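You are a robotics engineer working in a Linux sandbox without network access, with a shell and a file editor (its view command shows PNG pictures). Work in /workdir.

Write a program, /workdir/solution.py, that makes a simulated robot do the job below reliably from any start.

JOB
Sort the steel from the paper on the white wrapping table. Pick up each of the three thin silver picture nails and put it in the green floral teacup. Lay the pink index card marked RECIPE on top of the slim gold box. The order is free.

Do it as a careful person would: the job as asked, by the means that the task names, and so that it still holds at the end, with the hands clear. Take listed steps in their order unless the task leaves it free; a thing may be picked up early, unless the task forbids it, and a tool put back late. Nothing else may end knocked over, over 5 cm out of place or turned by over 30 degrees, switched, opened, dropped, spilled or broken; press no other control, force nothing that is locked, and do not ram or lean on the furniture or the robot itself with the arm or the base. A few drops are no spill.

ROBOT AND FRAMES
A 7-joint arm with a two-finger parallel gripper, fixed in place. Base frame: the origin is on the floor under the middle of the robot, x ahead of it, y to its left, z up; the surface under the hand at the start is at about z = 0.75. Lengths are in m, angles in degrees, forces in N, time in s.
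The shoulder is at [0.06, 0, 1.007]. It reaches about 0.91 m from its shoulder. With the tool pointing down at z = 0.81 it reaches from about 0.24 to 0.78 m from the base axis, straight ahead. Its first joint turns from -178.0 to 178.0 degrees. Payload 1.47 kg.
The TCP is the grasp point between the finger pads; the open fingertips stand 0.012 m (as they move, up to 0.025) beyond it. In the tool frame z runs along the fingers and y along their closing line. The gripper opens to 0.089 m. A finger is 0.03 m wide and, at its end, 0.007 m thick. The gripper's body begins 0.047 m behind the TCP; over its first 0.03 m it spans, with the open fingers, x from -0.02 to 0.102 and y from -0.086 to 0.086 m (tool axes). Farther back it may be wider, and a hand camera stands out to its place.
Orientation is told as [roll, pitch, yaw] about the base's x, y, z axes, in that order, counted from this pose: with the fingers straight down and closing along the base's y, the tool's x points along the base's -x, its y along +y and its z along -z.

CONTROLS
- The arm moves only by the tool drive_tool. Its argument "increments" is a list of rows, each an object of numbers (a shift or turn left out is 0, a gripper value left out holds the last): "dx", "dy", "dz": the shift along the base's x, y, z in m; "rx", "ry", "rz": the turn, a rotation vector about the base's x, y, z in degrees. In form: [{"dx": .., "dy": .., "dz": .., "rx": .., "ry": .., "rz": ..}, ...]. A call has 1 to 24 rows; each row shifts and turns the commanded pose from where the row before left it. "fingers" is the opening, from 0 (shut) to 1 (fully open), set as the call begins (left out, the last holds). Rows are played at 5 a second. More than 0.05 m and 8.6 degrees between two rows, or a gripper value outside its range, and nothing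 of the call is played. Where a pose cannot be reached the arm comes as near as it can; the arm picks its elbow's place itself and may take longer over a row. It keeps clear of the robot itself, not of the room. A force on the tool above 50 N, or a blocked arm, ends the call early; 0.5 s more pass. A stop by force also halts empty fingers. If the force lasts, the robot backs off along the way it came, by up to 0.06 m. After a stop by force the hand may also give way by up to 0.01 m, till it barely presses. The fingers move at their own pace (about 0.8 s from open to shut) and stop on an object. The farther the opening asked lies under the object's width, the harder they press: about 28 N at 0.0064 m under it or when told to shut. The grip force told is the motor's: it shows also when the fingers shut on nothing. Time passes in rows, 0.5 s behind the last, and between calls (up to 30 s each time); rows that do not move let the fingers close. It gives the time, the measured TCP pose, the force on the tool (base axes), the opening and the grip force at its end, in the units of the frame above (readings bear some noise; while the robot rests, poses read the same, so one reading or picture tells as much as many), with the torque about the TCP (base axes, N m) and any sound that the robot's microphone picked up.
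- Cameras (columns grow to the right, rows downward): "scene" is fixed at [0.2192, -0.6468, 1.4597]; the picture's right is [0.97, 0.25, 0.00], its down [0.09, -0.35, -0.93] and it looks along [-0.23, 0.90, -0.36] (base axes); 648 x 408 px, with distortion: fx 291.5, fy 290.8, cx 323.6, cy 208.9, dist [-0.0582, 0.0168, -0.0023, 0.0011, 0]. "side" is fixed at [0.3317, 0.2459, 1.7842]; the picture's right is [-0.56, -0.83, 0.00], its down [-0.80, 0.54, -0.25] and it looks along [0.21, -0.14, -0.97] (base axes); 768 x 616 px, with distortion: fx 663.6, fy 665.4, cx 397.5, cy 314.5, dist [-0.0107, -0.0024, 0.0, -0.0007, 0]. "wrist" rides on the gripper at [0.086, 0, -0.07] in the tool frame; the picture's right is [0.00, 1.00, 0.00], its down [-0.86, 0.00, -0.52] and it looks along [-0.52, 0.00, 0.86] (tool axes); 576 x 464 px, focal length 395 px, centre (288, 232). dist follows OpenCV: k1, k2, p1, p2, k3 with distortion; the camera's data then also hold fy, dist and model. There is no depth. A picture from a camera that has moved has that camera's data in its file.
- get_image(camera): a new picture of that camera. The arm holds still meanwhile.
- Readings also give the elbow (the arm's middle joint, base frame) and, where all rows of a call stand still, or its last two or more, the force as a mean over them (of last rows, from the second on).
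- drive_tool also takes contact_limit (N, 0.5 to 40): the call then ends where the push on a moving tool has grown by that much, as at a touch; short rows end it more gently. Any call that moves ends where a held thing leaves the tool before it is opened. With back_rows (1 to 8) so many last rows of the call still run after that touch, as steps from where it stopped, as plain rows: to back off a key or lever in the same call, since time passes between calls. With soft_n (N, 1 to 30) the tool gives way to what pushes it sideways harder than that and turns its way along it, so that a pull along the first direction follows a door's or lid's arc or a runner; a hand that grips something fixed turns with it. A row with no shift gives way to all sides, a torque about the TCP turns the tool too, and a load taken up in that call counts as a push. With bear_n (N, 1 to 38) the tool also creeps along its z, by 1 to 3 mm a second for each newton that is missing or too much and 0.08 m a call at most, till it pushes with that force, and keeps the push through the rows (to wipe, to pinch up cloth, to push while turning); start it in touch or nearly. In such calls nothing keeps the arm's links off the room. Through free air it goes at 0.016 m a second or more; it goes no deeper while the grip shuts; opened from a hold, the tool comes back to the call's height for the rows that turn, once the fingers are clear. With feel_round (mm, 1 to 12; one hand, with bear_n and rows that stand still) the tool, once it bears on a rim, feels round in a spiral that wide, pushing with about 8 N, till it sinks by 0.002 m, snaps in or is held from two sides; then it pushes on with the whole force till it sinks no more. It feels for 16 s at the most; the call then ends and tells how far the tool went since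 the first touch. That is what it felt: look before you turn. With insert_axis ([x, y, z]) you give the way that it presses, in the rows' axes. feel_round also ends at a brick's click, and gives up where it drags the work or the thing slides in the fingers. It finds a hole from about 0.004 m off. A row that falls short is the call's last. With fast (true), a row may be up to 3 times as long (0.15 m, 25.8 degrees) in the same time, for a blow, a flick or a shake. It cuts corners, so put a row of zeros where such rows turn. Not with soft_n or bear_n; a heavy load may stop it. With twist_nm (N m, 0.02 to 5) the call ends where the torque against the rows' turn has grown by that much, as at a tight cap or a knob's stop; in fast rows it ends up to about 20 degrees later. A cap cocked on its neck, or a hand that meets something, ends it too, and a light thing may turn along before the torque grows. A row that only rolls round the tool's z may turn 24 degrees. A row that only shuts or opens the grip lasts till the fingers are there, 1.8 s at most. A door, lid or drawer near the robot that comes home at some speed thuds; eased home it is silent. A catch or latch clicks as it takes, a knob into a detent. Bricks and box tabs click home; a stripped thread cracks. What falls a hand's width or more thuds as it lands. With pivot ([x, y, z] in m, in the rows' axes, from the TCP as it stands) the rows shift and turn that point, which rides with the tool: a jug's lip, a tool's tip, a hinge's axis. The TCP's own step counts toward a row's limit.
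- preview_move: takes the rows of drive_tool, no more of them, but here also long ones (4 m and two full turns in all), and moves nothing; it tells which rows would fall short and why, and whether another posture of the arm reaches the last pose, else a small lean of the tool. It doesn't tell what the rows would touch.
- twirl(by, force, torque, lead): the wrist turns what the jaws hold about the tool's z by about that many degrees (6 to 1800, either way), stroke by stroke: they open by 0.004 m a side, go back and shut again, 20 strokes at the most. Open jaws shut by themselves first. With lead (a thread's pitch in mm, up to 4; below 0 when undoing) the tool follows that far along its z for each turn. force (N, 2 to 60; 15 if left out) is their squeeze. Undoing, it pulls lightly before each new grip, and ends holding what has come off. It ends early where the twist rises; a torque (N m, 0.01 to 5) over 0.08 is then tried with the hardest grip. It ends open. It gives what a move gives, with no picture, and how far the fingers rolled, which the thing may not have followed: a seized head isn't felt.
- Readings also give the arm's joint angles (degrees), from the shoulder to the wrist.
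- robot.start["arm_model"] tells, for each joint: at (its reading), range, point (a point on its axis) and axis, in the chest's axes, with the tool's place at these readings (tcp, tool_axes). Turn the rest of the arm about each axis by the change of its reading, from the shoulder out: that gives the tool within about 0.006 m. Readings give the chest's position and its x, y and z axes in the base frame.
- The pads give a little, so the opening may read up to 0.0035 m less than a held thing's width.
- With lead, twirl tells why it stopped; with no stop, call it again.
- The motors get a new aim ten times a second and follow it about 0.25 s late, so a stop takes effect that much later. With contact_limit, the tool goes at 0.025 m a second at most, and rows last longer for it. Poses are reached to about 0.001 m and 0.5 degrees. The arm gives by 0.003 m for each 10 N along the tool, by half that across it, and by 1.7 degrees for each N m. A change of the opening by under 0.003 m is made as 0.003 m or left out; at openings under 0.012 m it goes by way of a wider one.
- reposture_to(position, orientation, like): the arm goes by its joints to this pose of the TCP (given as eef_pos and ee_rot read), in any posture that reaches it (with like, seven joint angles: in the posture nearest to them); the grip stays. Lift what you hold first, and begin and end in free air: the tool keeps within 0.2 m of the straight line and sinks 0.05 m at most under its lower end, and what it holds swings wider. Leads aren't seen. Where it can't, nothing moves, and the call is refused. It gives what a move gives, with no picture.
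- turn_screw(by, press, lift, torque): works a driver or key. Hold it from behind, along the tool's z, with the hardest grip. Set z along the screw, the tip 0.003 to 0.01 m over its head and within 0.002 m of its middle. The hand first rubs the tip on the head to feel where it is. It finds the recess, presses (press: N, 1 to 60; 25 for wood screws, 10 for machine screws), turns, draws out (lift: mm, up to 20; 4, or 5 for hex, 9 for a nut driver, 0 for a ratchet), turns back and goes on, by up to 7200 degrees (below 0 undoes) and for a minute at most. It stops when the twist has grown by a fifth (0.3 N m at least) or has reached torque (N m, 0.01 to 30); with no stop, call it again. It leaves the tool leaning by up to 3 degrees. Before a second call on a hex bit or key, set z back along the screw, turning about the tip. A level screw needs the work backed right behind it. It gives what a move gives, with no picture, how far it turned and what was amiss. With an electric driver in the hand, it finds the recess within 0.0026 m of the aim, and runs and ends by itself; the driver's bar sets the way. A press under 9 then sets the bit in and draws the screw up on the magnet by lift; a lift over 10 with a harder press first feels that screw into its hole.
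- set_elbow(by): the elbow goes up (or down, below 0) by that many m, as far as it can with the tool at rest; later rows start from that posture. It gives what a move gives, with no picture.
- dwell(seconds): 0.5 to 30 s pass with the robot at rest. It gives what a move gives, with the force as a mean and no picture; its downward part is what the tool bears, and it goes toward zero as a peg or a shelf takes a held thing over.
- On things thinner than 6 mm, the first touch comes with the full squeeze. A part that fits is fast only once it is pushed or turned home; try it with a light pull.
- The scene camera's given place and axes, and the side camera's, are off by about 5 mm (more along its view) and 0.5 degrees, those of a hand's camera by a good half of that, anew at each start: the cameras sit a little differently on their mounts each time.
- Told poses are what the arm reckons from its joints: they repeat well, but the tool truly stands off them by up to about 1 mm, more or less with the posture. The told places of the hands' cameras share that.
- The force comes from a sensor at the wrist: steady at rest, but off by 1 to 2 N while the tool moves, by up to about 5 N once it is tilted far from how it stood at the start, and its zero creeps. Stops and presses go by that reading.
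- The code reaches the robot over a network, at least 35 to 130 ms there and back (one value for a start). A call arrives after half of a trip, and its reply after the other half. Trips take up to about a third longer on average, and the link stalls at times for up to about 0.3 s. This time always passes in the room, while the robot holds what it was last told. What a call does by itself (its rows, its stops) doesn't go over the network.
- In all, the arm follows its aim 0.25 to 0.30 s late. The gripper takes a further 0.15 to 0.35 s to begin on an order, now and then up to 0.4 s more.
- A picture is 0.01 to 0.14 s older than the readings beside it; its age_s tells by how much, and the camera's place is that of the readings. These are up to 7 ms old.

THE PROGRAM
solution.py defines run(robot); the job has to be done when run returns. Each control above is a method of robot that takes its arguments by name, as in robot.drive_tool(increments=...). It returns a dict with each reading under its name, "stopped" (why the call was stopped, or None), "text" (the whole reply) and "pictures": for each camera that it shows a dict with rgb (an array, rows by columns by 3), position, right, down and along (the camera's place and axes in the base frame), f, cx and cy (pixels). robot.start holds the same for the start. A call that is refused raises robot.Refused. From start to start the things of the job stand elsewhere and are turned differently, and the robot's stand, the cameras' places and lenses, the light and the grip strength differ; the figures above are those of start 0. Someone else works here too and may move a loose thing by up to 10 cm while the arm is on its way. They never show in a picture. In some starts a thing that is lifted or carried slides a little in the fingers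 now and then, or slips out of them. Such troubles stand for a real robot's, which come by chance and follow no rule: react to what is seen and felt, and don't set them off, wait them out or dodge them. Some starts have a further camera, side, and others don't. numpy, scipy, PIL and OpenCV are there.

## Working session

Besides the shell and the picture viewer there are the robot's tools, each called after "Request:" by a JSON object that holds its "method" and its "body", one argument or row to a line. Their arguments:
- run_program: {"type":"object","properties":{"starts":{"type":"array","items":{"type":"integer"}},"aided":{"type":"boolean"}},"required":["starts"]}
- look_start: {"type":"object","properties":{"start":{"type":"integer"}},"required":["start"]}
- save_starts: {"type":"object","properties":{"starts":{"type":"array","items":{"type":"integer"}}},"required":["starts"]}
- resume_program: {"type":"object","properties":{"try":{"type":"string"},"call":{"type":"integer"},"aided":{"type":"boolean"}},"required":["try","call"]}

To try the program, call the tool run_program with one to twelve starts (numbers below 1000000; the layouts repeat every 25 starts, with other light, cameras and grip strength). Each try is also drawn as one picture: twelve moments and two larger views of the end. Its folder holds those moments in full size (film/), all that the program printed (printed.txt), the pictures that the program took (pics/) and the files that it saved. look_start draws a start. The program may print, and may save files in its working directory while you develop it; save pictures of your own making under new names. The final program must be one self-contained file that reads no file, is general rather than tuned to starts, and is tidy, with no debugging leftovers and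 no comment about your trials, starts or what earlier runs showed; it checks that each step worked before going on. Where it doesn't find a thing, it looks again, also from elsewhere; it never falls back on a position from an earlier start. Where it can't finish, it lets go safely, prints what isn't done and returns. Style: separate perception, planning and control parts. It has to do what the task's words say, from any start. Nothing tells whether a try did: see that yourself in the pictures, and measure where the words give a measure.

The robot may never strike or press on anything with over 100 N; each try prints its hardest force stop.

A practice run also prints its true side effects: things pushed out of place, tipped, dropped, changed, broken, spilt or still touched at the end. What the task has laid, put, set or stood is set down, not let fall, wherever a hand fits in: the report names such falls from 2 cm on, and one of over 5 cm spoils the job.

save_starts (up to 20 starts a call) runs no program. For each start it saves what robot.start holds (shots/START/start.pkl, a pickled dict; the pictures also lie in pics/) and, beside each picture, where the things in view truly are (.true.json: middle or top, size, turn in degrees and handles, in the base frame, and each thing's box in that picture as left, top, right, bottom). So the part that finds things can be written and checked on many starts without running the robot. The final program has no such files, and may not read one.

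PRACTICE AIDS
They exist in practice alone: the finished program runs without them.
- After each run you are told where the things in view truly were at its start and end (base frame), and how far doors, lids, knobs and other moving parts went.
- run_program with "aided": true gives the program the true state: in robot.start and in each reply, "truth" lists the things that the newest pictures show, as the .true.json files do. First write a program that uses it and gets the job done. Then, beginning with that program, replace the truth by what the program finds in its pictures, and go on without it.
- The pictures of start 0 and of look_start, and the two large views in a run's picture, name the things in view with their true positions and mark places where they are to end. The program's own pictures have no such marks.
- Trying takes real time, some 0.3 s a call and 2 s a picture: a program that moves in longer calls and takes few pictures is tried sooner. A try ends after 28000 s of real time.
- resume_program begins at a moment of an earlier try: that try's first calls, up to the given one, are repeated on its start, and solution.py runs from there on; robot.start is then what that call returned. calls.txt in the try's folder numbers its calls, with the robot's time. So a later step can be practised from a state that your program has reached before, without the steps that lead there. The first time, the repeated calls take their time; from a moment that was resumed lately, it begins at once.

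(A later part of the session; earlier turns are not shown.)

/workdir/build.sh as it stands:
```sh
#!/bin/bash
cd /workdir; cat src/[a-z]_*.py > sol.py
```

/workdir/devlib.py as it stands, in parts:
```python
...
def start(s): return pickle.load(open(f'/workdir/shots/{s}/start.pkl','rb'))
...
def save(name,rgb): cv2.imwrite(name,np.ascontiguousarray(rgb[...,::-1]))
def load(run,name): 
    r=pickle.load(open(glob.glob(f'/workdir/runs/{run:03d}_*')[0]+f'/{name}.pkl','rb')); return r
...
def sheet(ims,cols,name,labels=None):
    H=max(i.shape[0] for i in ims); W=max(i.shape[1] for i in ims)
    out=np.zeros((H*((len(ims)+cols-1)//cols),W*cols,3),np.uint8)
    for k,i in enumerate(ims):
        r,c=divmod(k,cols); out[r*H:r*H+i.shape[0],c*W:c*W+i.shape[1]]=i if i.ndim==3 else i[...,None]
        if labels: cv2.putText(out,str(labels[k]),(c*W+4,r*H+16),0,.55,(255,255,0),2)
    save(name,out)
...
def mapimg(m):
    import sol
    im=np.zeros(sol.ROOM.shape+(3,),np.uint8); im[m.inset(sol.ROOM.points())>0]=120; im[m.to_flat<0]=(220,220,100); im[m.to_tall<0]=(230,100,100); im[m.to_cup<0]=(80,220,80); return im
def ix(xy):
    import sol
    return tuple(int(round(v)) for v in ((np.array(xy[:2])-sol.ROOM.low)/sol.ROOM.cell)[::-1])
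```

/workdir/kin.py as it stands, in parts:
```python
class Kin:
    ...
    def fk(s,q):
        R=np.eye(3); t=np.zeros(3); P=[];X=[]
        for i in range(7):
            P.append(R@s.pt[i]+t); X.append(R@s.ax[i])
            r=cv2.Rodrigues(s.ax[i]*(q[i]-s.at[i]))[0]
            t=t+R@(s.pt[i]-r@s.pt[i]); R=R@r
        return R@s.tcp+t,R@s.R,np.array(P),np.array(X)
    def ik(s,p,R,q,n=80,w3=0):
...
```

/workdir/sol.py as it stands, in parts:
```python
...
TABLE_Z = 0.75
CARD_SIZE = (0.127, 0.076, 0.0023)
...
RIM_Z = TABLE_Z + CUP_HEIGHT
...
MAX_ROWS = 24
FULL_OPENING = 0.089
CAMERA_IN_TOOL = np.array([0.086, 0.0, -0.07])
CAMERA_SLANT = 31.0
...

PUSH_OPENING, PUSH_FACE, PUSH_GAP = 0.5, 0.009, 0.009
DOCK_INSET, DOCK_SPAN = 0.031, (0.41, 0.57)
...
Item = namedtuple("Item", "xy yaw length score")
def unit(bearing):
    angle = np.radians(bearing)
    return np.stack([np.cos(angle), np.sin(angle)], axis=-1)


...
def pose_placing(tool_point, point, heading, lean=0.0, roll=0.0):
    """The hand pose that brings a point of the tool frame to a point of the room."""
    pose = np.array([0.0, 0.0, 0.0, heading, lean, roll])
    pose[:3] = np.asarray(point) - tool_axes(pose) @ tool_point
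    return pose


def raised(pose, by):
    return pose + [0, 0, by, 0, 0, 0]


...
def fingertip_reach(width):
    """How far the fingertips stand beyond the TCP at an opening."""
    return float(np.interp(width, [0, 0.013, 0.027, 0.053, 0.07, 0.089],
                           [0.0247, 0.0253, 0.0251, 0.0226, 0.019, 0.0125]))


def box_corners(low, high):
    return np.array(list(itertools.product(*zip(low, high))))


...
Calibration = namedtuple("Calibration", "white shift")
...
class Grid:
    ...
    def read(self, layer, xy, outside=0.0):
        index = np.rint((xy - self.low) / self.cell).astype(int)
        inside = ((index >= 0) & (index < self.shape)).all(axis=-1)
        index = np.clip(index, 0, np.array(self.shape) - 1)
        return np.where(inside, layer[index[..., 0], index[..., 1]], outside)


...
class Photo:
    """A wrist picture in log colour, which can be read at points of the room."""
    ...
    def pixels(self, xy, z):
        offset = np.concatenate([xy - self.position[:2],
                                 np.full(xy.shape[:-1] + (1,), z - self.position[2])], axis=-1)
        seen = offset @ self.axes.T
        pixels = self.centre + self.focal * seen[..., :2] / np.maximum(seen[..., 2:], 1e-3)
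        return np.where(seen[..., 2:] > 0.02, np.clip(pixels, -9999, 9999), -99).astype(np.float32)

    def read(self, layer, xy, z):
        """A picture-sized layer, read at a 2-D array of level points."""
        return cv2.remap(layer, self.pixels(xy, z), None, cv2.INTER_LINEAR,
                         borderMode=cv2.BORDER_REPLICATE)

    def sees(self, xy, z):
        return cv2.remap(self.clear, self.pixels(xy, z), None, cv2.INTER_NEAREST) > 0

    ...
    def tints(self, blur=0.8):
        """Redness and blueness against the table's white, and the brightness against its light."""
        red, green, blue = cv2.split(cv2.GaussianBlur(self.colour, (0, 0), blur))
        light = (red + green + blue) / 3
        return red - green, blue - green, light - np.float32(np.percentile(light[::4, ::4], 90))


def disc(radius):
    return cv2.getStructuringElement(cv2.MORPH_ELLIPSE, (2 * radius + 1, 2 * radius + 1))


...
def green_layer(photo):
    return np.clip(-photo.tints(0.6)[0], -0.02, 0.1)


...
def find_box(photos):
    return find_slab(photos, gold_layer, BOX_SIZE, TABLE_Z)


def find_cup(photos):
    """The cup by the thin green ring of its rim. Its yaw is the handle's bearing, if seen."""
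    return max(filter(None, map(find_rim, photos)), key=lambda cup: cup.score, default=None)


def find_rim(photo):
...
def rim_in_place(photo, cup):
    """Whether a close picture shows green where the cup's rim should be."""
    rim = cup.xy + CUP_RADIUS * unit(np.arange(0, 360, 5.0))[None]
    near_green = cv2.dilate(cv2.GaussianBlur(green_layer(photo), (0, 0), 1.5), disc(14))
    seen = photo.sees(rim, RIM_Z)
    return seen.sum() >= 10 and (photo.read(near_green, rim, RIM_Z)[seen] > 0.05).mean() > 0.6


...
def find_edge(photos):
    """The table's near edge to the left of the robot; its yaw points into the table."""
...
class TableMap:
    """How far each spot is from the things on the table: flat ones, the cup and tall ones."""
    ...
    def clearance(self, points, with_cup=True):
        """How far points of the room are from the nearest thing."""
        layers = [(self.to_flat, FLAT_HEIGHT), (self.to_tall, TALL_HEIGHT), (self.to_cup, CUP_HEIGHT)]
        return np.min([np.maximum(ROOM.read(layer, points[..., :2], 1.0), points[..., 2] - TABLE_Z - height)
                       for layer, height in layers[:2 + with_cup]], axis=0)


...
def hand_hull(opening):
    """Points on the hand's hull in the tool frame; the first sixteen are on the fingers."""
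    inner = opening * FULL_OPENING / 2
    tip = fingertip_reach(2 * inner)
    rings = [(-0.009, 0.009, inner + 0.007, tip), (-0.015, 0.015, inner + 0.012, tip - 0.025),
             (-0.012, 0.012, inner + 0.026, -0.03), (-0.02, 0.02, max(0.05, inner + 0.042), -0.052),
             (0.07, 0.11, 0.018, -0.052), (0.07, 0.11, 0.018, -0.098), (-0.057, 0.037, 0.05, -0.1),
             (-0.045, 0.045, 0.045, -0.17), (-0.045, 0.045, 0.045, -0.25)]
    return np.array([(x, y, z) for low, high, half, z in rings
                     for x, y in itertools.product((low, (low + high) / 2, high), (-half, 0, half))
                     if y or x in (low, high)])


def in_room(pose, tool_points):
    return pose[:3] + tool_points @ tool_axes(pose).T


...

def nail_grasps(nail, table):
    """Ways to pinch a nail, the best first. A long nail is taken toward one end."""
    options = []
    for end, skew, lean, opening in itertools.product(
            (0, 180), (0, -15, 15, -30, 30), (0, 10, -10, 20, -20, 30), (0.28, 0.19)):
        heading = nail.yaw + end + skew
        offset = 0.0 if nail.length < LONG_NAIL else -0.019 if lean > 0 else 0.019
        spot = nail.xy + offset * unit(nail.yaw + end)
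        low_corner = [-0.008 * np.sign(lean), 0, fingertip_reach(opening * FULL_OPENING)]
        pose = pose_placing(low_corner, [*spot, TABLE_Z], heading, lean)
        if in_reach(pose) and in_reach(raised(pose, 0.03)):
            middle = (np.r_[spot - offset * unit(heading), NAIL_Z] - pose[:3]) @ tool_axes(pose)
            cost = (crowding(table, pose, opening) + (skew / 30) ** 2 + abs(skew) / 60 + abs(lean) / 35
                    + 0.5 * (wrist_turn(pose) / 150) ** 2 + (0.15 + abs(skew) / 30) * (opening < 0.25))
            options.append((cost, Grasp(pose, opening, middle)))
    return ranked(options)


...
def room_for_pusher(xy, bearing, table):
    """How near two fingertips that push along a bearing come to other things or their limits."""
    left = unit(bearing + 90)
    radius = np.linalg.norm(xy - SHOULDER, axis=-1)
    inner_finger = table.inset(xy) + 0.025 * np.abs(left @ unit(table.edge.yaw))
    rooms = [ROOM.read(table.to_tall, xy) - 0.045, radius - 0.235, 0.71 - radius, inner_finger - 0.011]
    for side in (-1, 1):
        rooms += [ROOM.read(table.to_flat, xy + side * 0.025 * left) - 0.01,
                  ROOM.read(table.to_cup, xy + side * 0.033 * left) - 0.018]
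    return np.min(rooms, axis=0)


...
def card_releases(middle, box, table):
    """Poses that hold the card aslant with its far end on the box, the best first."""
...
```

```bash
cd /workdir && cat > rl.py <<'E'
"""load the pictures that a dev run took"""
import pickle, glob, numpy as np, cv2, sol, devlib
def shots(d):
    d=glob.glob(f'/workdir/runs/{d}*')[0]
    S=pickle.load(open(f'{d}/shots.pkl','rb'))
    try: cal=sol.Calibration(*pickle.load(open(f'{d}/cal.pkl','rb')))
    except FileNotFoundError: cal=sol.UNCALIBRATED
    files=sorted(glob.glob(f'{d}/pics/*_wrist.png'))[-len(S):]
    out={}
    for s,f in zip(S,files):
        s['file']=f; s['cal']=cal; out[s['n']]=s
    return out
def rgb(s): return cv2.imread(s['file'])[...,::-1].copy()
def photo(s):
    p=dict(s['pic']); p['rgb']=rgb(s); q=sol.Photo(p,s['width'],s['cal']); q.rgb=p['rgb']; return q
def show(d,ns,name='view/a.png',cols=3):
    S=shots(d); devlib.sheet([rgb(S[n]) for n in ns],cols,name,ns)
E
python -c "
import rl,sol,numpy as np,cv2,devlib
S=rl.shots('012_start100'); ims=[]
cup=sol.Item(np.array([.338,.119]),310,.078,.05)
for n in (29,31,65,70,72,62):
    p=rl.photo(S[n]); im=p.rgb.copy()
    rim=cup.xy+.039*sol.unit(np.arange(0,360,5.))[None]
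    px=p.pixels(rim,sol.RIM_Z)[0]; seen=p.sees(rim,sol.RIM_Z)[0]
    ng=cv2.dilate(cv2.GaussianBlur(sol.green_layer(p),(0,0),1.5),sol.disc(14)); v=p.read(ng,rim,sol.RIM_Z)[0]
    for q,s,g in zip(px,seen,v): cv2.circle(im,(int(q[0]),int(q[1])),2,(255,0,0) if not s else (0,0,255) if g>.05 else (255,255,0),-1)
    print(n,seen.sum(),(v[seen]>.05).mean(),sol.find_rim(p)); ims.append(im)
devlib.sheet(ims,3,'view/a.png')
"
```

```text
29 52 1.0 Item(xy=array([0.33947424, 0.11891817]), yaw=np.float64(305.0), length=0.078, score=np.float64(0.0439670497758521))
31 28 1.0 Item(xy=array([0.34261063, 0.11924463]), yaw=np.float64(295.0), length=0.078, score=np.float64(0.020931240481634934))
65 2 1.0 None
70 14 1.0 Item(xy=array([0.33630488, 0.117656  ]), yaw=np.float64(310.0), length=0.078, score=np.float64(0.010910321027040483))
72 33 1.0 Item(xy=array([0.33613923, 0.11800031]), yaw=np.float64(310.0), length=0.078, score=np.float64(0.020951414273844823))
62 72 1.0 Item(xy=array([0.33758311, 0.11903274]), yaw=np.float64(310.0), length=0.078, score=np.float64(0.05475452169775963))
```

View /workdir/view/a.png

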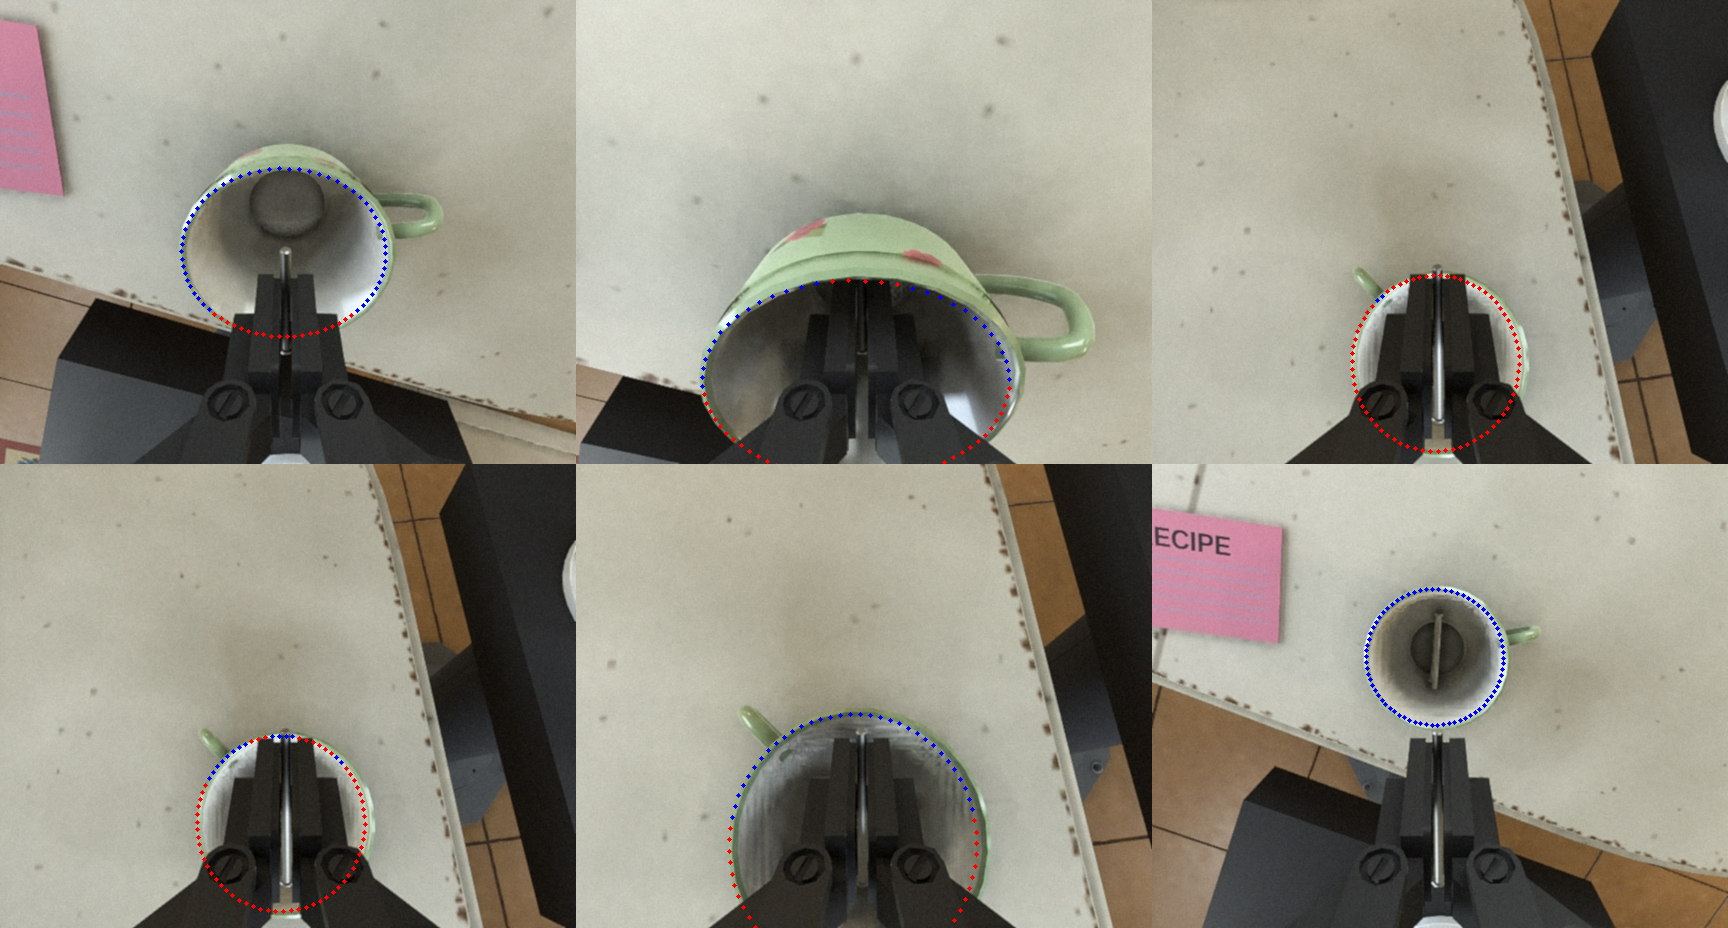

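```bash
cd /workdir && python - <<'E'
import re
def sub(f,a,b,n=1):
    s=open(f).read(); assert s.count(a)>=1,(f,a); assert n!=1 or s.count(a)==1,(f,a,s.count(a)); open(f,'w').write(s.replace(a,b))
A,B,C,D,T,F,G,H=[f'src/{x}.py' for x in 'a_common b_photo c_nails d_things e_table f_plan g_control h_job'.split()]
sub(A,'PUSH_OPENING, PUSH_FACE, PUSH_GAP = 0.5, 0.009, 0.009','PUSH_OPENING, PUSH_GAP = 0.5, 0.007')
sub(A,'FULL_OPENING = 0.089\n','FULL_OPENING, FINGER_HALF_WIDTH = 0.089, 0.015\n')
sub(F,'PUSH_FACE','FINGER_HALF_WIDTH',0)
sub(F,'''    rings = [(-0.009, 0.009, inner + 0.007, tip), (-0.015, 0.015, inner + 0.012, tip - 0.025),''','''    rings = [(-0.015, 0.015, inner + 0.007, tip), (-0.015, 0.015, inner + 0.012, tip - 0.025),''')
sub(F,'''low_corner = [-0.008 * np.sign(lean), 0, fingertip_reach(opening * FULL_OPENING)]
        pose = pose_placing(low_corner, [*spot, TABLE_Z], heading, lean)''','''pose = touching_pose(spot, heading, lean, opening)''')
sub(F,'''def nail_grasps(nail, table):''','''def touching_pose(xy, heading, lean, opening):
    """The pose in which the lowest part of the fingertips rests on a spot of the table."""
    lowest = [-FINGER_HALF_WIDTH * np.sign(lean), 0, fingertip_reach(opening * FULL_OPENING)]
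    return pose_placing(lowest, [*xy, TABLE_Z], heading, lean)


def nail_grasps(nail, table):''')
sub(F,"ROOM.read(table.to_flat, xy + side * 0.025 * left) - 0.01,","ROOM.read(table.to_flat, xy + side * 0.025 * left) - 0.015,")
sub(F,"ROOM.read(table.to_cup, xy + side * 0.033 * left) - 0.018]","ROOM.read(table.to_cup, xy + side * 0.033 * left) - 0.02]")
sub(D,'''    seen = photo.sees(rim, RIM_Z)
    return seen.sum() >= 10 and (photo.read(near_green, rim, RIM_Z)[seen] > 0.05).mean() > 0.6''','''    seen = photo.sees(rim, RIM_Z) | (photo.read(photo.tints(3.0)[2], rim, RIM_Z) > -0.7)
    return seen.sum() >= 10 and (photo.read(near_green, rim, RIM_Z)[seen] > 0.05).mean() > 0.6''')
E
./build.sh; python -c "
import rl,sol,numpy as np,cv2,devlib
for d,c,ns in (('012_start100',[.338,.119],(29,31,47,49,65,70,72)),('012_start109',[.34,.264],(29,31,47,49,95,97))):
  S=rl.shots(d)
  for n in ns:
    p=rl.photo(S[n]); out=[]
    ng=cv2.dilate(cv2.GaussianBlur(sol.green_layer(p),(0,0),1.5),sol.disc(14))
    for off in ([0,0],[.004,0],[0,.004],[.012,0],[-.012,0],[0,.012],[0,-.012],[.025,0],[-.025,0],[0,.025],[0,-.025]):
        rim=np.array(c)+off+.039*sol.unit(np.arange(0,360,5.))[None]
        seen=p.sees(rim,sol.RIM_Z)|(p.read(p.tints(3.0)[2],rim,sol.RIM_Z)>-.7)
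        out.append('%d:%.2f'%(seen.sum(),(p.read(ng,rim,sol.RIM_Z)[seen]>.05).mean()))
    print(n,*out)
"; cat kin.py | head -50
```

```text
29 58:1.00 58:1.00 58:1.00 63:0.78 51:0.51 61:0.39 57:0.42 65:0.37 46:0.35 59:0.20 58:0.24
31 39:0.95 45:0.96 36:0.94 49:0.92 16:0.69 38:0.39 31:0.45 49:0.43 6:0.67 35:0.20 35:0.37
47 57:1.00 58:1.00 57:1.00 62:0.79 51:0.51 60:0.47 56:0.43 65:0.40 46:0.35 59:0.25 58:0.28
49 36:0.97 42:0.98 34:0.94 50:0.92 14:0.64 31:0.42 32:0.50 49:0.41 4:0.75 33:0.21 32:0.41
65 41:1.00 40:1.00 40:1.00 30:0.40 37:0.73 30:0.97 51:0.69 34:0.35 34:0.15 18:0.83 54:0.46
70 46:1.00 47:1.00 40:1.00 32:0.41 45:0.69 36:0.92 52:0.69 35:0.34 37:0.22 21:0.86 53:0.43
72 47:1.00 46:0.83 44:1.00 32:0.44 39:0.54 26:0.96 52:0.52 37:0.27 38:0.21 12:0.83 48:0.31
29 57:1.00 58:1.00 57:1.00 60:0.63 53:0.42 60:0.63 56:0.41 64:0.36 46:0.24 63:0.46 52:0.19
31 38:1.00 44:1.00 43:1.00 46:0.65 20:0.70 46:0.59 24:0.58 47:0.34 19:0.42 40:0.45 27:0.33
47 57:1.00 58:1.00 57:1.00 60:0.60 53:0.43 60:0.67 56:0.39 64:0.33 46:0.24 63:0.46 52:0.19
49 43:1.00 44:1.00 43:1.00 46:0.65 20:0.70 44:0.52 24:0.67 47:0.38 20:0.45 41:0.46 27:0.37
95 72:1.00 72:1.00 72:1.00 72:0.75 72:0.57 72:0.69 72:0.68 72:0.50 72:0.36 72:0.54 72:0.35
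97 51:1.00 56:1.00 54:0.96 58:0.67 49:0.63 53:0.68 50:0.74 59:0.44 33:0.42 59:0.69 45:0.42
class Kin:
    def __init__(s,start):
        m=start['arm_model']; c=np.array(start['chest position']); C=np.array(start['chest axes']).T
        s.at=np.radians(m['at']); s.lim=np.radians(m['range'])
        s.pt=np.array(m['point'])@C.T+c; s.ax=np.array(m['axis'])@C.T; s.ax/=np.linalg.norm(s.ax,axis=1)[:,None]
        s.tcp=np.array(start['eef_pos']); s.R=rpy(*start['ee_rot'])
    def fk(s,q):
        R=np.eye(3); t=np.zeros(3); P=[];X=[]
        for i in range(7):
            P.append(R@s.pt[i]+t); X.append(R@s.ax[i])
            r=cv2.Rodrigues(s.ax[i]*(q[i]-s.at[i]))[0]
            t=t+R@(s.pt[i]-r@s.pt[i]); R=R@r
        return R@s.tcp+t,R@s.R,np.array(P),np.array(X)
    def ik(s,p,R,q,n=80,w3=0):
        q=np.array(q,float)
        for k in range(n):
            t,Q,P,X=s.fk(q)
            e=np.r_[p-t,.3*cv2.Rodrigues(R@Q.T)[0].ravel()]
            J=np.vstack([np.cross(X,t-P).T,.3*X.T])
            Ji=J.T@np.linalg.inv(J@J.T+1e-4*np.eye(6))
            d=Ji@e
            mid=s.lim.mean(1); half=(s.lim[:,1]-s.lim[:,0])/2
            g=-((q-mid)/half)**5*.3; g[2]-=w3*q[2]
            if k<n-15: d+=(np.eye(7)-Ji@J)@g
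            d*=min(1,.4/np.abs(d).max())
            q=np.clip(q+d,s.lim[:,0],s.lim[:,1])
        return q,np.linalg.norm(e)
def level(heading,pitch,side):
    """tool z toward heading, pitched down; camera on the left (side=1) or right"""
    h,p=np.radians([heading,pitch])
    z=np.array([np.cos(h)*np.cos(p),np.sin(h)*np.cos(p),-np.sin(p)]); x=side*np.array([-np.sin(h),np.cos(h),0])
    return np.column_stack([x,np.cross(z,x),z])
```

```bash
cd /workdir && head -5 kin.py; python -c "
import kin,devlib,numpy as np
K=kin.Kin(devlib.start(0))
for q in ([60,-72,-33,163,-50,61,38],[29,4,-67,121,7,27,-5],[37,31,-30,96,20,30,-15],[55,-23,12,162,17,11,-13],[70,-26,-10,160,-30,15,25],[109,-97,-60,167,-85,86,52],[142,-63,-103,90,-82,53,40],[30,-20,30,159,40,20,-35]):
    q=np.radians(q); p,R,_,_=K.fk(q); az=np.degrees(np.arctan2(p[1],p[0]-.06))
    q2,e=K.ik(p,R,np.radians([az,np.degrees(q[1])*.7,0,np.degrees(q[3]),0,np.degrees(q[5])*.7,0]),w3=.5)
    d=np.array([K.fk(q+(q2-q)*t)[0]-p for t in np.linspace(0,1,11)])
    print(np.degrees(q).round(),np.degrees(q2).round(),round(e,4),np.linalg.norm(d,axis=1).max().round(3),d[:,2].min().round(3))
"
```

```text
class Kin:
    def __init__(s,start):
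        m=start['arm_model']; c=np.array(start['chest position']); C=np.array(start['chest axes']).T
        s.at=np.radians(m['at']); s.lim=np.radians(m['range'])
        s.pt=np.array(m['point'])@C.T+c; s.ax=np.array(m['axis'])@C.T; s.ax/=np.linalg.norm(s.ax,axis=1)[:,None]Traceback (most recent call last):
  File "<string>", line 3, in <module>
    K=kin.Kin(devlib.start(0))
  File "/workdir/kin.py", line 3, in __init__
    m=start['arm_model']; c=np.array(start['chest position']); C=np.array(start['chest axes']).T
                            ^^
NameError: name 'np' is not defined
```

```bash
cd /workdir && cat > t_rep.py <<'E'
import devlib,numpy as np,cv2
from scipy.spatial.transform import Rotation
def rpy(r,p,y): return Rotation.from_euler('xyz',[r,p,y],degrees=True).as_matrix()@np.diag([-1,1,-1])
exec(open('kin.py').read())
K=Kin(devlib.start(0))
for q in ([60,-72,-33,163,-50,61,38],[29,4,-67,121,7,27,-5],[37,31,-30,96,20,30,-15],[55,-23,12,162,17,11,-13],[70,-26,-10,160,-30,15,25],[109,-97,-60,167,-85,86,52],[142,-63,-103,90,-82,53,40],[30,-20,30,159,40,20,-35]):
    q=np.radians(q); p,R,_,_=K.fk(q); az=np.degrees(np.arctan2(p[1],p[0]-.06))
    q2,e=K.ik(p,R,np.radians([az,np.degrees(q[1])*.7,0,np.degrees(q[3]),0,np.degrees(q[5])*.7,0]),w3=.5)
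    d=np.array([K.fk(q+(q2-q)*t)[0]-p for t in np.linspace(0,1,11)])
    print(np.degrees(q).round(),np.degrees(q2).round(),round(e,4),np.linalg.norm(d,axis=1).max().round(3),d[:,2].min().round(3))
E
python t_rep.py
```

```text
[ 60. -72. -33. 163. -50.  61.  38.] [ 19. -61.  -0. 167.  -1.  43.   1.] 0.0 0.017 0.0
[ 29.   4. -67. 121.   7.  27.  -5.] [-37.   2.  -0. 121.  -1.  27.   0.] 0.0 0.008 -0.008
[ 37.  31. -30.  96.  20.  30. -15.] [11. 27. -0. 97. -8. 29.  3.] 0.0 0.011 -0.011
[ 55. -23.  12. 162.  17.  11. -13.] [ 64. -23.   0. 162.   2.  10.  -2.] 0.0 0.001 0.0
[ 70. -26. -10. 160. -30.  15.  25.] [ 62. -26.  -1. 161. -19.  14.  17.] 0.0 0.001 0.0
[109. -97. -60. 167. -85.  86.  52.] [ 43. -47.   0. 175.   1.  24.  -2.] 0.0 0.061 0.0
[ 142.  -63. -103.   90.  -82.   53.   40.] [14. 31. -0. 96.  1. 22. -2.] 0.0 0.464 -0.0
[ 30. -20.  30. 159.  40.  20. -35.] [ 56. -18.   1. 161.  17.  16. -18.] 0.0 0.004 -0.0<string>:25: RuntimeWarning: divide by zero encountered in scalar divide
```

```bash
cd /workdir && sed -i 's/    return seen.sum() >= 10 and (photo.read(near_green, rim, RIM_Z)\[seen\] > 0.05).mean() > 0.6/    green = photo.read(near_green, rim, RIM_Z)[seen] > 0.05\n    return green.sum() >= 24 and green.mean() > 0.75/' src/d_things.py && ./build.sh && cat t_plan.py | head -40; cat > t_carry.py <<'E'
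import rl,sol,numpy as np,cv2,devlib
from sol import *
S=rl.shots('012_start100'); ph=[rl.photo(S[n]) for n in (78,80,82,84,86,88,90,92)]
edge=find_edge(ph); cup=find_cup(ph); box=find_box(ph); T=TableMap(ph,edge,cup,box)
mid=np.array([0,0,.059]); pose=card_releases(mid,box,T)[0]; print(pose)
load=mid+box_corners(*np.outer([-.5,.5],[CARD_SIZE[1],CARD_SIZE[2],CARD_SIZE[0]]))
hull=np.vstack([hand_hull(0),load])
im=cv2.resize(devlib.mapimg(T),None,fx=3,fy=3,interpolation=0)
for dz in (0,.04,.08,.12):
    P=in_room(raised(pose,dz),hull); c=T.clearance(P); print(dz,c.min(),hull[c.argmin()],P[c.argmin()])
for p in in_room(pose,hull): cv2.circle(im,tuple(3*np.array(devlib.ix(p))),2,(0,0,255),-1)
devlib.save('view/a.png',im[::-1,::-1])
E
python t_carry.py
```

```text
from devlib import *
import sol,time
np.set_printoptions(linewidth=200,precision=3,suppress=True)
ims=[]
for w in pickle.load(open('view/worlds.pkl','rb')):
    m=w['map']; card=w['card']; im=mapimg(m); out=[]
    for k in range(10):
        cv2.polylines(im,[np.array([ix(q) for q in rect(card.xy,card.yaw)])],True,(255,0,255))
        if sol.docked(card.xy,card.yaw,m,1): break
        t=time.time(); s=sol.plan_stroke(card,m); t=time.time()-t
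        if s is None: out.append('NONE'); break
        P=sol.push_paths(card,s,m)
        cv2.polylines(im,[np.array([ix(q) for q in P[0]])],False,(0,0,255))
        xy,b=sol.arc(card.xy,s.bearing,s.curvature,np.array(s.length)); card=card._replace(xy=xy,yaw=card.yaw+b-s.bearing); out.append('%.0f k%.1f l%.3f %.1fs'%(s.bearing,s.curvature,s.length,t))
    print(w['name'],out,card.xy)
    for n in w['nails']:
        t=time.time(); g=sol.nail_grasps(n,m)[0]; r=sol.nail_releases(n,g,w['cup'],m)[0]
        print('    nail %.0f skew %.0f'%(n.length*1e3,sol.wrap(g.pose[3]-n.yaw,180)),'lean',g.pose[4],'op',g.opening,'turn %.0f'%sol.wrist_turn(g.pose),'crowd %.2f'%sol.crowding(m,g.pose,g.opening),'| rel turn %.0f lean %.0f span %.2f'%(sol.wrist_turn(r),r[4],sol.wrist_span(r)),'%.1fs'%(time.time()-t))
    g=sol.card_grasp(card,m); r=sol.card_releases(g.middle,w['box'],m)[0]; print('    card',g.pose,g.middle,r,sol.crowding(m,r,1))
    ims.append(cv2.resize(im[::-1,::-1],None,fx=1.3,fy=1.3))
sheet(ims,4,'view/a.png',[d[-2:] for d in DATA])
[  0.76127925   0.08719531   0.82551027  37.33839147   0.
 -62.        ]
0 0.003015389731787846 [-0.038    0.00115  0.1225 ] [ 0.79699615 -0.02227709  0.76901539]
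0.04 0.0036000001709908247 [-0.038    0.00115  0.1225 ] [ 0.79699615 -0.02227709  0.80901539]
0.08 0.0036000001709908247 [-0.038    0.00115  0.1225 ] [ 0.79699615 -0.02227709  0.84901539]
0.12 0.0036000001709908247 [-0.038    0.00115  0.1225 ] [ 0.79699615 -0.02227709  0.88901539]
```

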